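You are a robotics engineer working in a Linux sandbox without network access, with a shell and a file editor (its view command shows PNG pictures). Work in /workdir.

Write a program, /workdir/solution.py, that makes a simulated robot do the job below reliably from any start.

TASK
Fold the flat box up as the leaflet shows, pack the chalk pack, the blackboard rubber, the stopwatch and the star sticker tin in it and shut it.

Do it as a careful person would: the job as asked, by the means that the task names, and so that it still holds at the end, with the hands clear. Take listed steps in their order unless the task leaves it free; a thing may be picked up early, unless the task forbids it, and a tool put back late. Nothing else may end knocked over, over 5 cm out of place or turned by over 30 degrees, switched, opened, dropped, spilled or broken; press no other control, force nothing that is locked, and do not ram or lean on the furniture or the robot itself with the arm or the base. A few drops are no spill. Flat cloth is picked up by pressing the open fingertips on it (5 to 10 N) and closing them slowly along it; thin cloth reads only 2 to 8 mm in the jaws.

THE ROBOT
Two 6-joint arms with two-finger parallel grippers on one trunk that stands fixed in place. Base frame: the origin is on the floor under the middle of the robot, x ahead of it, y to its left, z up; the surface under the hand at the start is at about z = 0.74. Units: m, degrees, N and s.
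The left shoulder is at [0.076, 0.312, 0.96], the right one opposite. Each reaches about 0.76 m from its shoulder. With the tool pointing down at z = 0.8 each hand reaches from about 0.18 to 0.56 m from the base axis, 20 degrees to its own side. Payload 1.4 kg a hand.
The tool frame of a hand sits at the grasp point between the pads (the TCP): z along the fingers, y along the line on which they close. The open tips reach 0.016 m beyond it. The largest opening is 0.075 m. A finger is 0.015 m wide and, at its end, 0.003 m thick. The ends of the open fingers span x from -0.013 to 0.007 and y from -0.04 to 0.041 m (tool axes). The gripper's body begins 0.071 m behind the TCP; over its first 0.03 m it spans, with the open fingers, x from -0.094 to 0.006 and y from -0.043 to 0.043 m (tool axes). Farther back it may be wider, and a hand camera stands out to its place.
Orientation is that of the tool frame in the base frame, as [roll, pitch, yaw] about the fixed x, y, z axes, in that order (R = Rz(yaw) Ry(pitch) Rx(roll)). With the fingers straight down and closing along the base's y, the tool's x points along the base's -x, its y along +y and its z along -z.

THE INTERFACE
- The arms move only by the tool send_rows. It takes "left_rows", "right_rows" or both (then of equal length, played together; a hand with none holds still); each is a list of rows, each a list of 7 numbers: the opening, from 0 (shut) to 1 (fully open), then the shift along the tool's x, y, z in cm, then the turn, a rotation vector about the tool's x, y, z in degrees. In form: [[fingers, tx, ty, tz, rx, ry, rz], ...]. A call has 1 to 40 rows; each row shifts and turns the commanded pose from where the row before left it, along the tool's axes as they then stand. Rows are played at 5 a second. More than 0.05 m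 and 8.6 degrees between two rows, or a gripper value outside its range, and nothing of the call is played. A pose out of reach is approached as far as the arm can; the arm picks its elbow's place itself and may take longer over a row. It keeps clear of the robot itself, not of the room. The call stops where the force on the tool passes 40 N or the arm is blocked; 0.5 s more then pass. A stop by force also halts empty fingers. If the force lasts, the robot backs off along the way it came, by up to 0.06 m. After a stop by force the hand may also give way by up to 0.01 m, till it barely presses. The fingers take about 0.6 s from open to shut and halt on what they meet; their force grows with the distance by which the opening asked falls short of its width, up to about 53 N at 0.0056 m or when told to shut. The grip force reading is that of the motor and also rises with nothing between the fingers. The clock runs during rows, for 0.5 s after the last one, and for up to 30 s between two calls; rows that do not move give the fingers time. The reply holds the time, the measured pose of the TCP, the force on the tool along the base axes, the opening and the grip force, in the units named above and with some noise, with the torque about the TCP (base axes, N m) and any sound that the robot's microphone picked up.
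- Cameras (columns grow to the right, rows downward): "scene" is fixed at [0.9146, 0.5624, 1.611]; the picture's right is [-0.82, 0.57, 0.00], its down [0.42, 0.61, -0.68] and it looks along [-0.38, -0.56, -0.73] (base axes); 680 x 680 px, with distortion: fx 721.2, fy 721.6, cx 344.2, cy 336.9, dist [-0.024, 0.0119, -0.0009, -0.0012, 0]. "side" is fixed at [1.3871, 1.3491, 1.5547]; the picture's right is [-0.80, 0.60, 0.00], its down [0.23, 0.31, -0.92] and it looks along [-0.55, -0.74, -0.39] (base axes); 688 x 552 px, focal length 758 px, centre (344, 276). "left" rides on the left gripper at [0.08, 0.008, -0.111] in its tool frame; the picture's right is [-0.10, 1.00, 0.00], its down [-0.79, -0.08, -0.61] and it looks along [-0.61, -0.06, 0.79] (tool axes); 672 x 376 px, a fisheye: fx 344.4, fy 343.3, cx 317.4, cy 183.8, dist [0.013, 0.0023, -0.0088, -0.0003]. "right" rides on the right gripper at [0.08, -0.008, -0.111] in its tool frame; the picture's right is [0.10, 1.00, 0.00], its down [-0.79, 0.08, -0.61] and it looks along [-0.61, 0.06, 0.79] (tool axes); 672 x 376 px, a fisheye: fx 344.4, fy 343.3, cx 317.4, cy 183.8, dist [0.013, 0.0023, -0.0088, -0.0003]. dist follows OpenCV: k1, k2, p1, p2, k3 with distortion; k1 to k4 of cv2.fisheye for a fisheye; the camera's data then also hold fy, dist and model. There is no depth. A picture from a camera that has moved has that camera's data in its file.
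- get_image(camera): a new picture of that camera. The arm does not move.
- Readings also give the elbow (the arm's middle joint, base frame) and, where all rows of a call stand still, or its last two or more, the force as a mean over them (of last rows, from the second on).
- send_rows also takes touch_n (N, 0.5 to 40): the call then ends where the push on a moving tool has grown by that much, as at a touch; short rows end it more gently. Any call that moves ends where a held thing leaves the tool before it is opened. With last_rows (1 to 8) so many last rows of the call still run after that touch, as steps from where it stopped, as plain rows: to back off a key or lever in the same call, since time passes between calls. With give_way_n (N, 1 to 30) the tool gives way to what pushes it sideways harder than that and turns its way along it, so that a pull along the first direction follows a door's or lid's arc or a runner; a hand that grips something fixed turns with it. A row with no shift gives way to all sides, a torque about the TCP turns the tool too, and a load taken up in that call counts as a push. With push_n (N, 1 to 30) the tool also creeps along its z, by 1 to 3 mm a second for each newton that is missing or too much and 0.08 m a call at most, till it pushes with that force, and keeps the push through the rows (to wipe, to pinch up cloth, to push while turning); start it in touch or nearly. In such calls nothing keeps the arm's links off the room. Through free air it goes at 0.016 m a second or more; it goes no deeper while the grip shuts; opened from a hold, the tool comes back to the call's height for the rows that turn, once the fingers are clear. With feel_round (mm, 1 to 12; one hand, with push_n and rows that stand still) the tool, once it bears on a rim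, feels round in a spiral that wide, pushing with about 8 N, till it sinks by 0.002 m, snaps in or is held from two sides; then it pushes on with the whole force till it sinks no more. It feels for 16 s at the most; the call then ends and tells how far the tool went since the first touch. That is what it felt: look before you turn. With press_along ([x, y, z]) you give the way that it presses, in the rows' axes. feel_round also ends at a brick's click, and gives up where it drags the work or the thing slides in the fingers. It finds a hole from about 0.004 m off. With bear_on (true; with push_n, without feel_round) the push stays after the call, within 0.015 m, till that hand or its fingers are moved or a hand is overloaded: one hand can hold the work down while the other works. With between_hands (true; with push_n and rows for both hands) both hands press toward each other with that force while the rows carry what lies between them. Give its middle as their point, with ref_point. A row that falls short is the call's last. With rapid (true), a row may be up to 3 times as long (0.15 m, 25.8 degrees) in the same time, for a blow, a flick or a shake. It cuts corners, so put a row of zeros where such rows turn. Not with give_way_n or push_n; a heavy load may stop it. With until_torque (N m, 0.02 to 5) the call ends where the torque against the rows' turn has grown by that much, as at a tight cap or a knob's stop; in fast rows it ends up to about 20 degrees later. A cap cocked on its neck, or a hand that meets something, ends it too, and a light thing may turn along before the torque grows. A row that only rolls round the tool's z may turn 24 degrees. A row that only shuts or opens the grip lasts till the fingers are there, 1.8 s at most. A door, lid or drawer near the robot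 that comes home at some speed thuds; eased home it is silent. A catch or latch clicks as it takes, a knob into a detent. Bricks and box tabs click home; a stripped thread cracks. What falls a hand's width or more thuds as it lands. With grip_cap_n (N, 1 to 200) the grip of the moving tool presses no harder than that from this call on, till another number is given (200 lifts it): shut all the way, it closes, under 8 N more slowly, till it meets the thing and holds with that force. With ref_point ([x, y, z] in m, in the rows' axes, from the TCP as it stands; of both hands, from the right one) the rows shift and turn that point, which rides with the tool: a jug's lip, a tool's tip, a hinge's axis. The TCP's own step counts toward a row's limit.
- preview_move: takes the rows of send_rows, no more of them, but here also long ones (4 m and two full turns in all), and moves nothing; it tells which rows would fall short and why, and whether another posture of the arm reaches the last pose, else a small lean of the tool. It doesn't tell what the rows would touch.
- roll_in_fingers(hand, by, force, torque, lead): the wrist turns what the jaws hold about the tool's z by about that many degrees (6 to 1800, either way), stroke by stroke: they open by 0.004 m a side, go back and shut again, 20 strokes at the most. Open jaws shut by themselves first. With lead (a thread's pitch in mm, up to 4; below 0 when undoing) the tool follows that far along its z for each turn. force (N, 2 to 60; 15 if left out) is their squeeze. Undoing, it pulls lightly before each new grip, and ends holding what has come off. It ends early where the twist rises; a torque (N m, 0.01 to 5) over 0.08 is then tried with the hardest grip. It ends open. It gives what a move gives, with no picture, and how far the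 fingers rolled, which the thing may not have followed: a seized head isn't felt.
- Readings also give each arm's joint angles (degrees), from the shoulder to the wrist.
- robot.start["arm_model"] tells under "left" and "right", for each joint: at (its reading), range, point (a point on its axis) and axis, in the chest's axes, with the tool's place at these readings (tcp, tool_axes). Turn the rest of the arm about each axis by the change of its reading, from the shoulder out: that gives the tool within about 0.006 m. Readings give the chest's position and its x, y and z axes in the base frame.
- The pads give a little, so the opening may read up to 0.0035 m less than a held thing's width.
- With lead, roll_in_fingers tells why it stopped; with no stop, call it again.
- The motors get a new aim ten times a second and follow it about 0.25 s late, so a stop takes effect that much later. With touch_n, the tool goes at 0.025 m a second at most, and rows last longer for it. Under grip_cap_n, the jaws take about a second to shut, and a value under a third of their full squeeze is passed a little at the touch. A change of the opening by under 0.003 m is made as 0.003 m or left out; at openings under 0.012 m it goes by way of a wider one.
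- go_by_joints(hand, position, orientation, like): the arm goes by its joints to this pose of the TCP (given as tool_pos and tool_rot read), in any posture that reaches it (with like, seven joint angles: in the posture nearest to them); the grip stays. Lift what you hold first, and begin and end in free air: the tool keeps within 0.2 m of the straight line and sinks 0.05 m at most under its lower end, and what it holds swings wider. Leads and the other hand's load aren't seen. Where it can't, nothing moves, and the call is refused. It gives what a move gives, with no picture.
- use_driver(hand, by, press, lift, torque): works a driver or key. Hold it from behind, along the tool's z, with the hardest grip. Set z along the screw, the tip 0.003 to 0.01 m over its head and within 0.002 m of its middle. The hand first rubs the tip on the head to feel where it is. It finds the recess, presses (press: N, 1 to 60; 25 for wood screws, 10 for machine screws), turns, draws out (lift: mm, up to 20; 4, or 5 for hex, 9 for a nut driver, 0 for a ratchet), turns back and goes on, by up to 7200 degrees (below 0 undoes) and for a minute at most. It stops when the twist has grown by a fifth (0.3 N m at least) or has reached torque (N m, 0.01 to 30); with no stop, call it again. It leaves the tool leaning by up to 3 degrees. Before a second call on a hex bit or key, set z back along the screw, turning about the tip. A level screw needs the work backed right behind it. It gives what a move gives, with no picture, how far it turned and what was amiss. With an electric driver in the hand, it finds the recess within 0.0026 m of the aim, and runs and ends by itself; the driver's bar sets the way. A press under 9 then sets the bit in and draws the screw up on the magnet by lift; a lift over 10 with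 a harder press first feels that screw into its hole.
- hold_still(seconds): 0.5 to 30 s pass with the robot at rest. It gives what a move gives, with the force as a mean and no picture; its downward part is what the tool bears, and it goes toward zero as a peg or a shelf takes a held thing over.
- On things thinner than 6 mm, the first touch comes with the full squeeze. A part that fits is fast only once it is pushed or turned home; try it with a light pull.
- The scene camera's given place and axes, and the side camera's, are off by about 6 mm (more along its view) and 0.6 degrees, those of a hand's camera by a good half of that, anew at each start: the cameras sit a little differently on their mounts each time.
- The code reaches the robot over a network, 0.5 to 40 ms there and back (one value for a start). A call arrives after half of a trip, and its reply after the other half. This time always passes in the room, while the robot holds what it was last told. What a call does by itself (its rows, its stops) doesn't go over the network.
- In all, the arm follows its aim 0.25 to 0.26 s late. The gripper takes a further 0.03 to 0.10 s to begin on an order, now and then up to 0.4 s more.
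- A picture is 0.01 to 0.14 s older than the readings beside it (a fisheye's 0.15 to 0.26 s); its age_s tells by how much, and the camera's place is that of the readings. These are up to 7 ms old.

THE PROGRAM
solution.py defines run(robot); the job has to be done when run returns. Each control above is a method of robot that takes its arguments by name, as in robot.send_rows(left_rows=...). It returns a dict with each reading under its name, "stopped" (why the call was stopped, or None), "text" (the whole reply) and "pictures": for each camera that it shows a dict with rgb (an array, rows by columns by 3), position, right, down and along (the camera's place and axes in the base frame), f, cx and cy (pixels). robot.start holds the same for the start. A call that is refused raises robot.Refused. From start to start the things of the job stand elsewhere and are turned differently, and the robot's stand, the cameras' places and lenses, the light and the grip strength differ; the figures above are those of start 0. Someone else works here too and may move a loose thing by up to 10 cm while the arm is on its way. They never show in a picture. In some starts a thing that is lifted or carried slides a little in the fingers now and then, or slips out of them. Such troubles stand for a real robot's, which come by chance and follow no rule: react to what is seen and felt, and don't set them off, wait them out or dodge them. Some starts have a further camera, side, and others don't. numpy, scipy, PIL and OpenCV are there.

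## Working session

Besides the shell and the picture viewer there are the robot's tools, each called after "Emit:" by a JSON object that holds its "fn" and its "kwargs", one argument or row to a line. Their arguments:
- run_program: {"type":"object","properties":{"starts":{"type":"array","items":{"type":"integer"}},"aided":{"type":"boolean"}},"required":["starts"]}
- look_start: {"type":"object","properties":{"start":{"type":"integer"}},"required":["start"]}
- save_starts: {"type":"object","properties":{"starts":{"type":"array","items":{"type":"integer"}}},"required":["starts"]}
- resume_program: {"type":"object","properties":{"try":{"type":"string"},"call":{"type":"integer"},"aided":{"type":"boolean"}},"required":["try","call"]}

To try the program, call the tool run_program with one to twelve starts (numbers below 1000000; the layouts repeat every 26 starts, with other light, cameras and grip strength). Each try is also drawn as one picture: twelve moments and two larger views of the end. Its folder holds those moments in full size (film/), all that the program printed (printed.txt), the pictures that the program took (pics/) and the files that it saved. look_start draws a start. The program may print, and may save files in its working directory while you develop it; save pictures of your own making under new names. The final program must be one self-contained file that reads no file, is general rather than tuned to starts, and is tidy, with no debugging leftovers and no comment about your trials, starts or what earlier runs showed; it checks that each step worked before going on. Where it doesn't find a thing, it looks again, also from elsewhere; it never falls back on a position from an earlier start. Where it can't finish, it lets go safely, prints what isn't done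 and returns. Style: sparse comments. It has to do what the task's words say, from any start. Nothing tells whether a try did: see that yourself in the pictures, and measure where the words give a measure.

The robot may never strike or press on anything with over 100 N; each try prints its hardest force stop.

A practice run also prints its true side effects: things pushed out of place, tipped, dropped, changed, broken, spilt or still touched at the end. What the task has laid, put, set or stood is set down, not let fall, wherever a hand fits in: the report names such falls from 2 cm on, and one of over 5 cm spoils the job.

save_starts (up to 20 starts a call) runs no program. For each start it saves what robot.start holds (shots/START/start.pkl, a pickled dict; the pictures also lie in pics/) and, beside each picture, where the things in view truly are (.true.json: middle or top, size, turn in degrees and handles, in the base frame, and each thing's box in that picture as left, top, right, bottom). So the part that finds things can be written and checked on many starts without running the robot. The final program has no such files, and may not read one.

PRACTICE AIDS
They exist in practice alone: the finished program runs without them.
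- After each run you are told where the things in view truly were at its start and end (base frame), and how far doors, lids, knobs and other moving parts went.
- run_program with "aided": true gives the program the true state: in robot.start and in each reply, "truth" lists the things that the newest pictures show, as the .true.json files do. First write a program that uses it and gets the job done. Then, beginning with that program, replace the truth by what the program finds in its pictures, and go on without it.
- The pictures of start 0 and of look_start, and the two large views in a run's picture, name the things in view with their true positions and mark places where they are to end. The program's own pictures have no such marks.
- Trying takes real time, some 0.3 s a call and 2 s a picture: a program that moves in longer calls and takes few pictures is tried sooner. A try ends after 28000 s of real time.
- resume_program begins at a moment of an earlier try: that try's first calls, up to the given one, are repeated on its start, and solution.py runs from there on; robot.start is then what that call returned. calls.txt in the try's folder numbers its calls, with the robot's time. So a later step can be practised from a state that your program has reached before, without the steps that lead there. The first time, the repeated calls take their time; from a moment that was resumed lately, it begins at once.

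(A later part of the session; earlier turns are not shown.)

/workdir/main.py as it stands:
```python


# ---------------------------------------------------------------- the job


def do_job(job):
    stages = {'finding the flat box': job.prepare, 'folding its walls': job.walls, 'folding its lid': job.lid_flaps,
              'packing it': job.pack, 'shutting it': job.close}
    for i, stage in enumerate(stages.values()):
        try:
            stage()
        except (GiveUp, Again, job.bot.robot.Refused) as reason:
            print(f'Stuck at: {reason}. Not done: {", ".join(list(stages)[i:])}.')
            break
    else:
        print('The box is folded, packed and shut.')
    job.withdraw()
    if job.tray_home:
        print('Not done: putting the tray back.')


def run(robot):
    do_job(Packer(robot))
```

```bash
cd /workdir && wc -l core.py plan.py sight.py job.py fold.py lid.py pack.py main.py && cat core.py plan.py
```

```text
   303 core.py
   236 plan.py
   513 sight.py
   263 job.py
   518 fold.py
   258 lid.py
   324 pack.py
    23 main.py
  2438 total
import copy
import heapq
import re
from collections import Counter
from contextlib import suppress
from itertools import islice, product

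import numpy as np
import cv2
from scipy import ndimage
from scipy.optimize import least_squares
from scipy.spatial.transform import Rotation

X, Y, Z = np.eye(3)
MM = 0.001


def turn(axis, degrees):
    return spin(np.asarray(axis, float) * np.radians(degrees))


def spin(v):
    return cv2.Rodrigues(np.asarray(v, float))[0]


def unspin(R):
    return Rotation.from_matrix(R).as_rotvec()


def unit(v):
    return v / np.linalg.norm(v, axis=-1, keepdims=True)


def heading(degrees):
    return np.array([np.cos(np.radians(degrees)), np.sin(np.radians(degrees)), 0])


def wrap(degrees, period=360):
    return (degrees + period / 2) % period - period / 2


def attitude(camera, lean=0, toward=0):
    """Fingers down, camera side at one azimuth, then the wrist leaning toward another."""
    upright = np.column_stack([heading(camera), heading(camera - 90), -Z])
    return turn(heading(toward + 90), lean) @ upright


# ---------------------------------------------------------------- arm model

LOW = np.radians([-148, -88, 2, -88, 2, -118])
HIGH = np.radians([173, 118, 175, 88, 178, 118])
UPPER, FORE, CRANK = 0.264, np.hypot(0.245, 0.06), np.arctan2(0.06, 0.245)
WRIST = np.array([0.044, 0, 0.1663])
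STIFFNESS = np.array([80, 80, 80, 20, 12, 12.0])
BACKLASH = np.radians([0.2, 0.7, 0.5, 0.3, 0.35, 0.35])
TIP = np.array([0, 0, 0.0145])
SPAN = 0.075


def forward(side, q):
    """TCP, tool axes, and a point on and the axis of each joint; side is 1 for the left arm."""
    q = np.moveaxis(q, -1, 0)[..., None]
    out = X * np.cos(q[0]) - side * Y * np.sin(q[0])
    across = Y * np.cos(q[0]) + side * X * np.sin(q[0])

    def link(pitch):
        return out * np.cos(pitch) - Z * np.sin(pitch)

    base = 0 * out + [0.06, 0.3 * side, 0.96]
    shoulder = base + 0.02 * out
    elbow = shoulder + UPPER * link(q[1] - np.pi / 2)
    knuckle = elbow + FORE * link(q[1] + q[2] - np.pi / 2 - CRANK)
    pitch = q[1] + q[2] + q[3] - np.pi / 2
    ahead, under = link(pitch), link(pitch + np.pi / 2)
    wrist = knuckle + 0.074 * ahead
    z = ahead * np.sin(q[4]) - side * across * np.cos(q[4])
    y = across * np.sin(q[4]) + side * ahead * np.cos(q[4])
    c, s = np.cos(q[5]), -side * np.sin(q[5])
    R = np.stack([c * under + s * y, c * y - s * under, z], -1)
    points = np.stack([base, shoulder, elbow, knuckle, wrist, wrist], -2)
    axes = np.stack([0 * out - side * Z, across, across, across, -side * under, -side * z], -2)
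    return wrist + R @ WRIST, R, points, axes


def inverse(side, p, R):
    """Joint angles and the margin in degrees to the nearest limit, for any stack of poses."""
    d = p - R @ WRIST - [0.06, 0.3 * side, 0.96]
    azimuth = np.arctan2(d[..., 1], d[..., 0])
    out = np.stack([np.cos(azimuth), np.sin(azimuth), 0 * azimuth], -1)
    across = np.stack([-out[..., 1], out[..., 0], 0 * azimuth], -1)
    x, z = R[..., 0], R[..., 2]
    pitch = np.arctan2(-z[..., 2], (z * out).sum(-1))
    r = np.hypot(d[..., 0], d[..., 1]) - 0.02 - 0.074 * np.cos(pitch)
    h = d[..., 2] + 0.074 * np.sin(pitch)
    cosine = (r * r + h * h - UPPER ** 2 - FORE ** 2) / (2 * UPPER * FORE)
    bend = np.arccos(np.clip(cosine, -1, 1))
    lift = np.arctan2(r, h) - np.arctan2(FORE * np.sin(bend), UPPER + FORE * np.cos(bend))
    under = -out * np.sin(pitch)[..., None] - Z * np.cos(pitch)[..., None]
    roll = np.arctan2((np.cross(z, under) * x).sum(-1), (under * x).sum(-1))
    q = np.stack([-side * azimuth, lift, bend + CRANK, pitch + np.pi / 2 - lift - bend - CRANK,
                  np.arccos(np.clip(-side * (z * across).sum(-1), -1, 1)), -side * roll], -1)
    margin = np.degrees(np.minimum(q - LOW, HIGH - q).min(-1))
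    stretch = np.where(cosine < 1, np.degrees(bend) - 20, -20 - 200 * (cosine - 1))
    return q, np.minimum(margin, stretch)


def push_torques(side, q, point, force):
    _, _, points, axes = forward(side, q)
    return (np.cross(point[..., None, :] - points, force[..., None, :]) * axes).sum(-1)


def weight_torques(side, q):
    p, R, points, axes = forward(side, q)
    centres = np.concatenate([(points[..., 1:5, :] + points[..., 2:, :]) / 2, (p + R @ [-0.04, 0, -0.09])[..., None, :]], -2)
    levers = (np.cross(centres[..., None, :, :] - points[..., None, :], -Z) * axes[..., None, :]).sum(-1)
    return np.triu(levers, -1) @ (9.81 * np.array([1.3, 1.0, 0.45, 0.4, 0.8]))


class GiveUp(Exception):
    pass


    """A step was cut short, or things were not as it took them to be."""


class Short(Again):
    """The robot would not go all the way."""


class Aim:
    """Where the tool's point `at` is to be, with the opening and the force to push with."""

    def __init__(self, p, R, width=0.0, force=(0, 0, 0), at=TIP):
        self.p, self.R, self.width = np.array(p, float), R, width
        self.force, self.at = np.array(force, float), np.array(at, float)

    @property
    def tcp(self):
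        return self.p - self.R @ self.at

    def but(self, by=(0, 0, 0), **changes):
        fields = dict(vars(self), **changes)
        return Aim(**dict(fields, p=fields['p'] + np.asarray(by)))

    def toward(self, goal, step, degrees):
        start = self.tcp + self.R @ goal.at
        w = unspin(self.R.T @ goal.R)
        n = int(np.ceil(max(np.linalg.norm(goal.p - start) / step, np.degrees(np.linalg.norm(w)) / degrees,
                            np.linalg.norm(goal.force - self.force) / 6, 0.5)))
        return [Aim(start + (goal.p - start) * t, self.R @ spin(w * t), self.width + (goal.width - self.width) * t,
                    self.force + (goal.force - self.force) * t, goal.at) for t in np.arange(1, n + 1) / n]


def camera_pose(picture):
    return np.array(picture['position']), np.column_stack([picture[k] for k in ('right', 'down', 'along')])


class Arm:
    def __init__(self, bot, name):
        self.bot, self.name = bot, name
        self.side = 1 if name == 'left' else -1
        self.busy, self.load = False, np.zeros((0, 3))  # the load's outline in the tool's axes
        self.errors = np.zeros(18)  # joint offsets, the camera's shift and turn, the joints' sag per N m
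        self.adopt(self.width)
        picture = bot.reply.get('pictures', {}).get(name)
        if picture:
            (p, R), (position, axes) = self.read_pose(), camera_pose(picture)
            self.mount = R.T @ (position - p), R.T @ axes

    def read(self, key):
        return np.array(self.bot.reply[f'{self.name}_{key}'])

    @property
    def width(self):
        return float(self.read('grip_width'))

    def read_pose(self):
        return self.read('tool_pos'), Rotation.from_euler('xyz', self.read('tool_rot'), degrees=True).as_matrix()

    def joints(self):
        return inverse(self.side, *self.read_pose())[0]

    def offsets(self, q):
        return self.errors[:6] + self.errors[12:] * weight_torques(self.side, q)

    def pose(self):
        q = self.joints()
        return forward(self.side, q + self.offsets(q))[:2]

    def joints_of(self, camera):
        R = camera[1] @ self.mount[1].T
        return inverse(self.side, camera[0] - R @ self.mount[0], R)[0]

    def mounted(self, errors):
        return self.mount[0] + errors[6:9], spin(errors[9:12]) @ self.mount[1]

    def camera(self, q, errors):
        p, R = forward(self.side, q + errors[:6] + errors[12:] * weight_torques(self.side, q))[:2]
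        position, axes = self.mounted(errors)
        return p + R @ position, R @ axes

    def tip(self, at=TIP):
        p, R = self.pose()
        return p + R @ at

    def adopt(self, width):
        """Take the measured pose as the commanded one, as the robot does after a stop."""
        self.q, self.slack, self.bias = self.joints(), np.zeros(6), np.zeros(6)
        self.command = self.read_pose()
        self.aim = Aim(self.tip(), self.pose()[1], width)

    def motor_joints(self, q):
        return q - self.offsets(q - self.errors[:6])

    def command_for(self, aim):
        true = inverse(self.side, aim.tcp, aim.R)[0]
        q = self.motor_joints(true)
        self.slack = np.clip(self.slack + (q - self.q) / np.radians(0.25), -1, 1)
        self.q, self.aim = q, aim
        torques = push_torques(self.side, true, aim.p, aim.force)
        q = q + self.slack * BACKLASH + self.bias + torques / STIFFNESS
        return forward(self.side, q + np.clip(np.clip(q, LOW, HIGH) - q, -0.12, 0.12))[:2]

    def trace(self, aims, step, degrees):
        path = [self.aim]
        for aim in aims:
            path += path[-1].toward(aim, step, degrees)
        return path[1:]

    def move(self, *aims, **options):
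        self.bot.move({self: aims}, **options)

    def follow(self, *aims, stride=2, most=8, **options):
        """Move in short calls, leaning against whatever holds the soft joints back, by up to `most` N."""
        cap = most * np.array([0.5, 0.5, 0.4, 0.25, 0.18, 0.06]) / STIFFNESS
        for i in range(0, len(aims), stride):
            self.move(*aims[i:i + stride], **options)
            self.bias = np.clip(self.bias + 0.7 * (self.q - self.joints()), -cap, cap)

    def relax(self):
        self.bias = np.zeros(6)


class Bot:
    def __init__(self, robot):
        self.robot, self.reply, self.clicks = robot, robot.start, 0
        self.left, self.right = Arm(self, 'left'), Arm(self, 'right')

    def call(self, control, **arguments):
        reply = getattr(self.robot, control)(**arguments)
        self.clicks += ' '.join(re.findall('heard.*', reply['text'])).count('click')
        if 'left_tool_pos' in reply:
            self.reply = reply
        return reply

    def wait(self, seconds):
        while seconds >= 0.5:
            self.call('hold_still', seconds=float(min(seconds, 30)))
            seconds -= 30

    def rows(self, paths):
        """Per row, each arm's numbers and the state that they leave it in."""
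        rows = []
        for i in range(max(map(len, paths.values()))):
            goals = {arm: arm.command_for(path[min(i, len(path) - 1)]) for arm, path in paths.items()}
            steps = {arm: (p - arm.command[0], unspin(arm.command[1].T @ R)) for arm, (p, R) in goals.items()}
            n = int(np.ceil(max(max(np.linalg.norm(d) / 0.048, np.linalg.norm(w) / 0.145, 1) for d, w in steps.values())))
            for _ in range(n):
                rows.append({})
                for arm, (d, w) in steps.items():
                    p, R = arm.command
                    grip = float(np.clip(arm.aim.width / SPAN, 0, 1))
                    arm.command = p + d / n, R @ spin(w / n)
                    rows[-1][arm] = [grip, *(100 * R.T @ d / n).tolist(), *np.degrees(w / n).tolist()], dict(vars(arm))
        return rows

    def move(self, aims, step=0.02, degrees=6, persist=0, **options):
        """Play the paths together, as far as they are in reach; `persist` times, go on after a stop."""
        def named(rows):
            return {f'{arm.name}_rows': [row[arm][0] for row in rows] for arm in aims}

        played = {arm: (None, dict(vars(arm))) for arm in aims}
        rows = self.rows({arm: arm.trace(path, step, degrees) for arm, path in aims.items()})
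        for i in range(0, len(rows), 40):
            part = rows[i:i + 40]
            text = self.call('preview_move', **named(part))['text']
            short = [int(n) for n in re.findall(r'fall short\D*(\d+)', text)]
            part = part[:max(min(short) - 1, 0)] if short else part
            if part:
                played = part[-1]
                stopped = self.call('send_rows', **named(part), **options)['stopped']
                if stopped:
                    goals = {arm: [arm.aim] for arm in (self.left, self.right) if arm.busy or arm in aims}
                    for arm in self.left, self.right:
                        arm.adopt((played[arm][1]['aim'] if arm in aims else arm.aim).width)
                    if persist:
                        return self.move(goals, step, degrees, persist - 1, **options)
                    raise Again(stopped)
            if short:
                for arm in aims:
                    vars(arm).update(played[arm][1])
                raise Short(text)


# ---------------------------------------------------------------- the box

TABLE = 0.74


def _panels():
    panels = {
        'base': (None, None, 0, (-101.5, 101.5, -86.5, 86.5)),
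        'front': ('base', -Y, 86.5, (-101.5, 101.5, -135.6, -86.5)),
        'top': ('front', -Y, 135.6, (-98.5, 98.5, -142.4, -135.6)),
        'inner': ('top', -Y, 142.4, (-98.5, 98.5, -190.5, -142.4)),
        'back': ('base', Y, 86.5, (-101.5, 101.5, 86.5, 136.1)),
        'lid': ('back', Y, 136.1, (-97.5, 97.5, 136.1, 298.5)),
        'tuck': ('lid', Y, 298.5, (-92, 92, 298.5, 338.5)),
    }
    for s, side in ((-1, 'left'), (1, 'right')):
        def span(a, b):
            return tuple(sorted((s * a, s * b)))
        panels[f'{side} side'] = ('base', s * X, 101.5, span(101.5, 150.8) + (-83.2, 83.2))
        panels[f'{side} front ear'] = (f'{side} side', -Y, 83.2, span(104.5, 150) + (-142, -83.2))
        panels[f'{side} back ear'] = (f'{side} side', Y, 83.2, span(104.5, 150) + (83.2, 138))
        panels[f'{side} wing'] = ('lid', s * X, 97.5, span(97.5, 137.8) + (150, 285))
    return panels


PANELS = _panels()  # parent, way out from the crease, the crease's distance, extent in the flat blank (mm)
MID = 1.4


class Box:
    """The blank's pose and its folds. Points are given in mm as they lie in the flat blank.

    The front wall's narrow top is taken to be folded as far as the inner wall.
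    """

    def __init__(self, origin, yaw, angles=None):
        self.origin, self.yaw = np.array(origin, float), yaw
        self.angles = dict(angles or dict.fromkeys(PANELS, 0.0))
        self.R = turn(Z, yaw)
        self.frames = {'base': (self.R, self.origin)}

    def at(self, origin, yaw):
        return Box(origin, yaw, self.angles)

    def folded(self, angles):
        return Box(self.origin, self.yaw, {**self.angles, **angles})

    def resting_on(self, name):
        """The box tipped over so that this panel lies where it lay in the flat blank."""
        R, t = self.frame(name)
        box = self.folded({})
        box.frames['base'] = self.R @ R.T @ self.R, self.origin + self.R @ R.T @ (self.origin - t)
        return box

    def frame(self, name):
        if name not in self.frames:
            parent, out, distance, _ = PANELS[name]
            R, t = self.frame(parent)
            crease = (out * distance + MID * Z) * MM
            fold = turn(np.cross(out, Z), self.angles['inner' if name == 'top' else name])
            self.frames[name] = R @ fold, t + R @ (crease - fold @ crease)
        return self.frames[name]

    def point(self, p, name='base'):
        R, t = self.frame(name)
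        return t + np.asarray(p, float) @ R.T * MM

    def local(self, p, name='base'):
        R, t = self.frame(name)
        return (p - t) @ R / MM

    def aim(self, p, R, width=0, force=(0, 0, 0), name='base', at=TIP):
        axes = self.frame(name)[0]
        return Aim(self.point(p, name), axes @ R, width * MM, axes @ np.asarray(force, float), at)

    def distance(self, points, skip=()):
        nearest = np.full(points.shape[:-1], 1e3)
        for name, (_, _, _, (x0, x1, y0, y1)) in PANELS.items():
            if name not in skip and self.frame(name)[0][2, 2] < 0.99:
                p = self.local(points, name)
                nearest = np.minimum(nearest, np.linalg.norm(p - np.clip(p, [x0, y0, 0], [x1, y1, 3]), axis=-1))
        return nearest * MM


# ---------------------------------------------------------------- room to move

FINGER_BALLS = np.array([[0, 2, 9, 5], [-14, 3, -3, 5], [0, 3, -5, 6], [-27, 5, -16, 7], [-6, 6, -20, 11], [-43, 8, -30, 10],
                         [-12, 12, -40, 14], [-38, 12, -46, 14], [-60, 11, -45, 12], [-76, 11, -58, 16],
                         [-90, 18, -59, 8], [-2, 19, -54, 9]]) * MM
HAND_BALLS = np.array([[-72, 22, -78, 25], [-72, -22, -78, 25], [-18, 22, -78, 25], [-18, -22, -78, 25], [-92, 31, -72, 10],
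                       [-92, -31, -72, 10], [-44, 0, -120, 33], [88, 0, -121, 18], [40, 0, -117, 12], [-44, 0, -166, 37]]) * MM
LINK_BALLS = {3: np.array([[83, 7, 63, 44], [53, 2, 60, 45], [7, -3, 3, 57], [80, -18, 77, 25]]) * MM,
              2: np.array([[-7, -7, -5, 62], [42, -42, 42, 51], [140, -7, 22, 36], [224, 1, 11, 54]]) * MM,
              1: np.array([[83, -15, -6, 58]]) * MM}
RADII = np.concatenate([FINGER_BALLS, FINGER_BALLS, HAND_BALLS, *LINK_BALLS.values()])[:, 3]
FINGERS, BEHIND_FINGERS, HAND = slice(0, 24), slice(24, None), slice(0, 38)
ABOVE_PADS = [*range(5, 12), *range(17, 34)]


def arm_balls(side, q, width):
    p, R, joints, axes = forward(side, q)
    finger = FINGER_BALLS[:, :3] + width[..., None, None] / 2 * Y
    hand = np.concatenate([finger, finger * [1, -1, 1], HAND_BALLS[:, :3] + 0 * p[..., None, :]], -2)
    balls, across = [p[..., None, :] + hand @ np.swapaxes(R, -1, -2)], axes[..., 1, :]
    for j, link in LINK_BALLS.items():
        along = unit(joints[..., j + 1, :] - joints[..., j, :])
        balls.append(joints[..., [j], :] + link[:, :3] @ np.stack([along, side * across, np.cross(along, across)], -2))
    return np.concatenate(balls, -2)


class Sweep:
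    """An arm at many aims, as balls. The robot guards itself by the commanded pose, so that one is kept too."""

    def __init__(self, arm, aims):
        p, tcp, R, width, force = (np.array([getattr(aim, name) for aim in aims])
                                   for name in ('p', 'tcp', 'R', 'width', 'force'))
        q, margin = inverse(arm.side, tcp, R)
        commanded = arm.motor_joints(q) + push_torques(arm.side, q, p, force) / STIFFNESS
        self.balls, self.commanded = arm_balls(arm.side, q, width), arm_balls(arm.side, commanded, width)
        self.load = tcp[:, None] + arm.load @ np.swapaxes(R, 1, 2)
        x, y, z = np.moveaxis(self.commanded[:, :-3], -1, 0)
        beam = np.hypot(np.maximum(x - 0.164, 0), np.maximum(z - 0.852, 0))
        post = np.hypot(np.maximum(np.hypot(x - 0.063, np.abs(y) - 0.298) - 0.056, 0), np.maximum(z - 1.02, 0))
        body = (np.minimum(beam, post) - RADII[:-3]).min(-1) - 0.005
        table = (self.balls[..., 2] - RADII)[:, BEHIND_FINGERS].min(-1) - TABLE
        limits = np.degrees(np.minimum(commanded - LOW, HIGH - commanded).min(-1))
        joints = np.min([margin + 8, limits, 152 - np.degrees(commanded[:, 2])], 0) * 0.002
        self.room = np.min([body, table, joints], 0)

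    def gap_to(self, other):
        ours = self.commanded.astype(np.float32)
        own_squares, gap = (ours ** 2).sum(-1)[..., None], np.inf
        for theirs in other.commanded.astype(np.float32):
            squares = own_squares + (theirs ** 2).sum(-1) - 2 * ours @ theirs.T
            gap = np.minimum(gap, ((np.sqrt(np.abs(squares)) - RADII.astype(np.float32)).min(-1) - RADII).min(-1))
        return gap

    def gap_from(self, obstacle, part=HAND, **options):
        gaps = obstacle.distance(np.concatenate([self.balls[:, part], self.load], 1), **options)
        return (gaps - np.r_[RADII[part], np.zeros(self.load.shape[1])]).min(-1)


class Grown:
    def __init__(self, thing, by):
        self.thing, self.by = thing, by

    def distance(self, points):
        return self.thing.distance(points) - self.by


def joint_line(arm, start, goal):
    q0, q1 = (inverse(arm.side, aim.tcp, aim.R)[0] for aim in (start, goal))
    n = int(np.degrees(np.abs(q1 - q0) * [1.4, 1.4, 1.4, 1, 1, 1]).max() / 7) + 1
    p, R = forward(arm.side, q0 + (q1 - q0) * np.linspace(0, 1, n + 1)[:, None])[:2]
    return [Aim(*pose, goal.width, at=np.zeros(3)) for pose in zip(p, R)]


def parking(arm):
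    base = np.array([0.06, 0.3 * arm.side, 0])
    turns = -arm.side * np.array([-25, 5, 35, 60])
    return [Aim(base + reach * heading(a) + 0.93 * Z, attitude(a + 180, 20, a + 180), arm.aim.width)
            for a, reach in zip(turns, (0.31, 0.31, 0.33, 0.38))]


def shortfall(room, tight_start, tight_end):
    """How far a path comes too near to things, allowing for ends that are meant to be near them."""
    need, ramp = np.full(len(room), 0.015), 0.003 * np.arange(len(room)) - 0.004
    if tight_start:
        need = np.minimum(need, room[0] + ramp)
    if tight_end:
        need = np.minimum(need, room[-1] + ramp[::-1])
    return max(0, (need - room).max())


def air_around(sweep, obstacles, berth=0):
    return np.min([sweep.room + 0.007 - berth / 2, sweep.balls[:, FINGERS, 2].min(-1) - TABLE - 0.02]
                  + [sweep.gap_from(thing) for thing in obstacles], 0)


def detours(arm, ends, obstacles, chance):
    """Some free poses not far from the ends of a way."""
    q = chance.choice([inverse(arm.side, aim.tcp, aim.R)[0] for aim in ends], 200) + chance.normal(0, 0.25, (200, 6))
    aims = [Aim(p, R, arm.aim.width, at=np.zeros(3)) for p, R in zip(*forward(arm.side, q)[:2])]
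    return [aim for aim, room in zip(aims, air_around(Sweep(arm, aims), obstacles)) if room > 0.025][:8]


def travel(bot, goals, obstacles, berth, chance=None):
    """Take one or both hands to their goals through free air; the other one steps aside if it has to."""
    arms = bot.left, bot.right
    stops = [[arm.aim, goals.get(arm, arm.aim)] + parking(arm) for arm in arms]
    for arm, own in zip(arms, stops):
        own += [aim.but(Z * (0.93 - aim.p[2])) for aim in own[:2] if aim.p[2] < 0.9]
        if chance:
            own += detours(arm, own[:2], obstacles, chance)
        if arm.busy:
            del own[1:]
    still = [[Sweep(arm, [aim]) for aim in own] for arm, own in zip(arms, stops)]
    lines = {}

    def cost(k, a, b, other):
        if (k, a, b) not in lines:
            line = joint_line(arms[k], stops[k][a], stops[k][b])
            sweep = Sweep(arms[k], line)
            lines[k, a, b] = line, sweep, air_around(sweep, obstacles, berth)
        line, sweep, room = lines[k, a, b]
        gap = sweep.gap_to(still[1 - k][other]) - berth
        begins = a == 0 and (other == 0 or other == 1 and arms[1 - k] not in goals)
        ends = b == 1 and (arms[1 - k].busy or other == 1 and arms[1 - k] in goals)
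        return 4 + len(line) + 1e4 * max(shortfall(room, a < 2, b < 2), shortfall(gap, begins, ends))

    queue, seen = [(0, (0, 0), [])], set()
    while queue:
        total, state, legs = heapq.heappop(queue)
        if total > 220:
            return False
        if all(at == 1 or arm not in goals for arm, at in zip(arms, state)):
            break
        if state not in seen:
            seen.add(state)
            for k in (0, 1):
                for b in range(1, len(stops[k])):
                    after = (b, state[1]) if k == 0 else (state[0], b)
                    if after not in seen:
                        heapq.heappush(queue, (total + cost(k, state[k], b, state[1 - k]), after, legs + [(k, state[k], b)]))
    for k, a, b in legs:
        line = lines[k, a, b][0]
        try:
            arms[k].move(*line[1:], step=0.045, degrees=8)
        except Short:
            reached = np.argmin([np.linalg.norm(aim.p - arms[k].aim.tcp) for aim in line])
            arms[k].move(*line[reached::-1][1:] or line[:1], step=0.045, degrees=8)
            raise
        arms[k].aim = stops[k][b].but(force=np.zeros(3))
    return True
```

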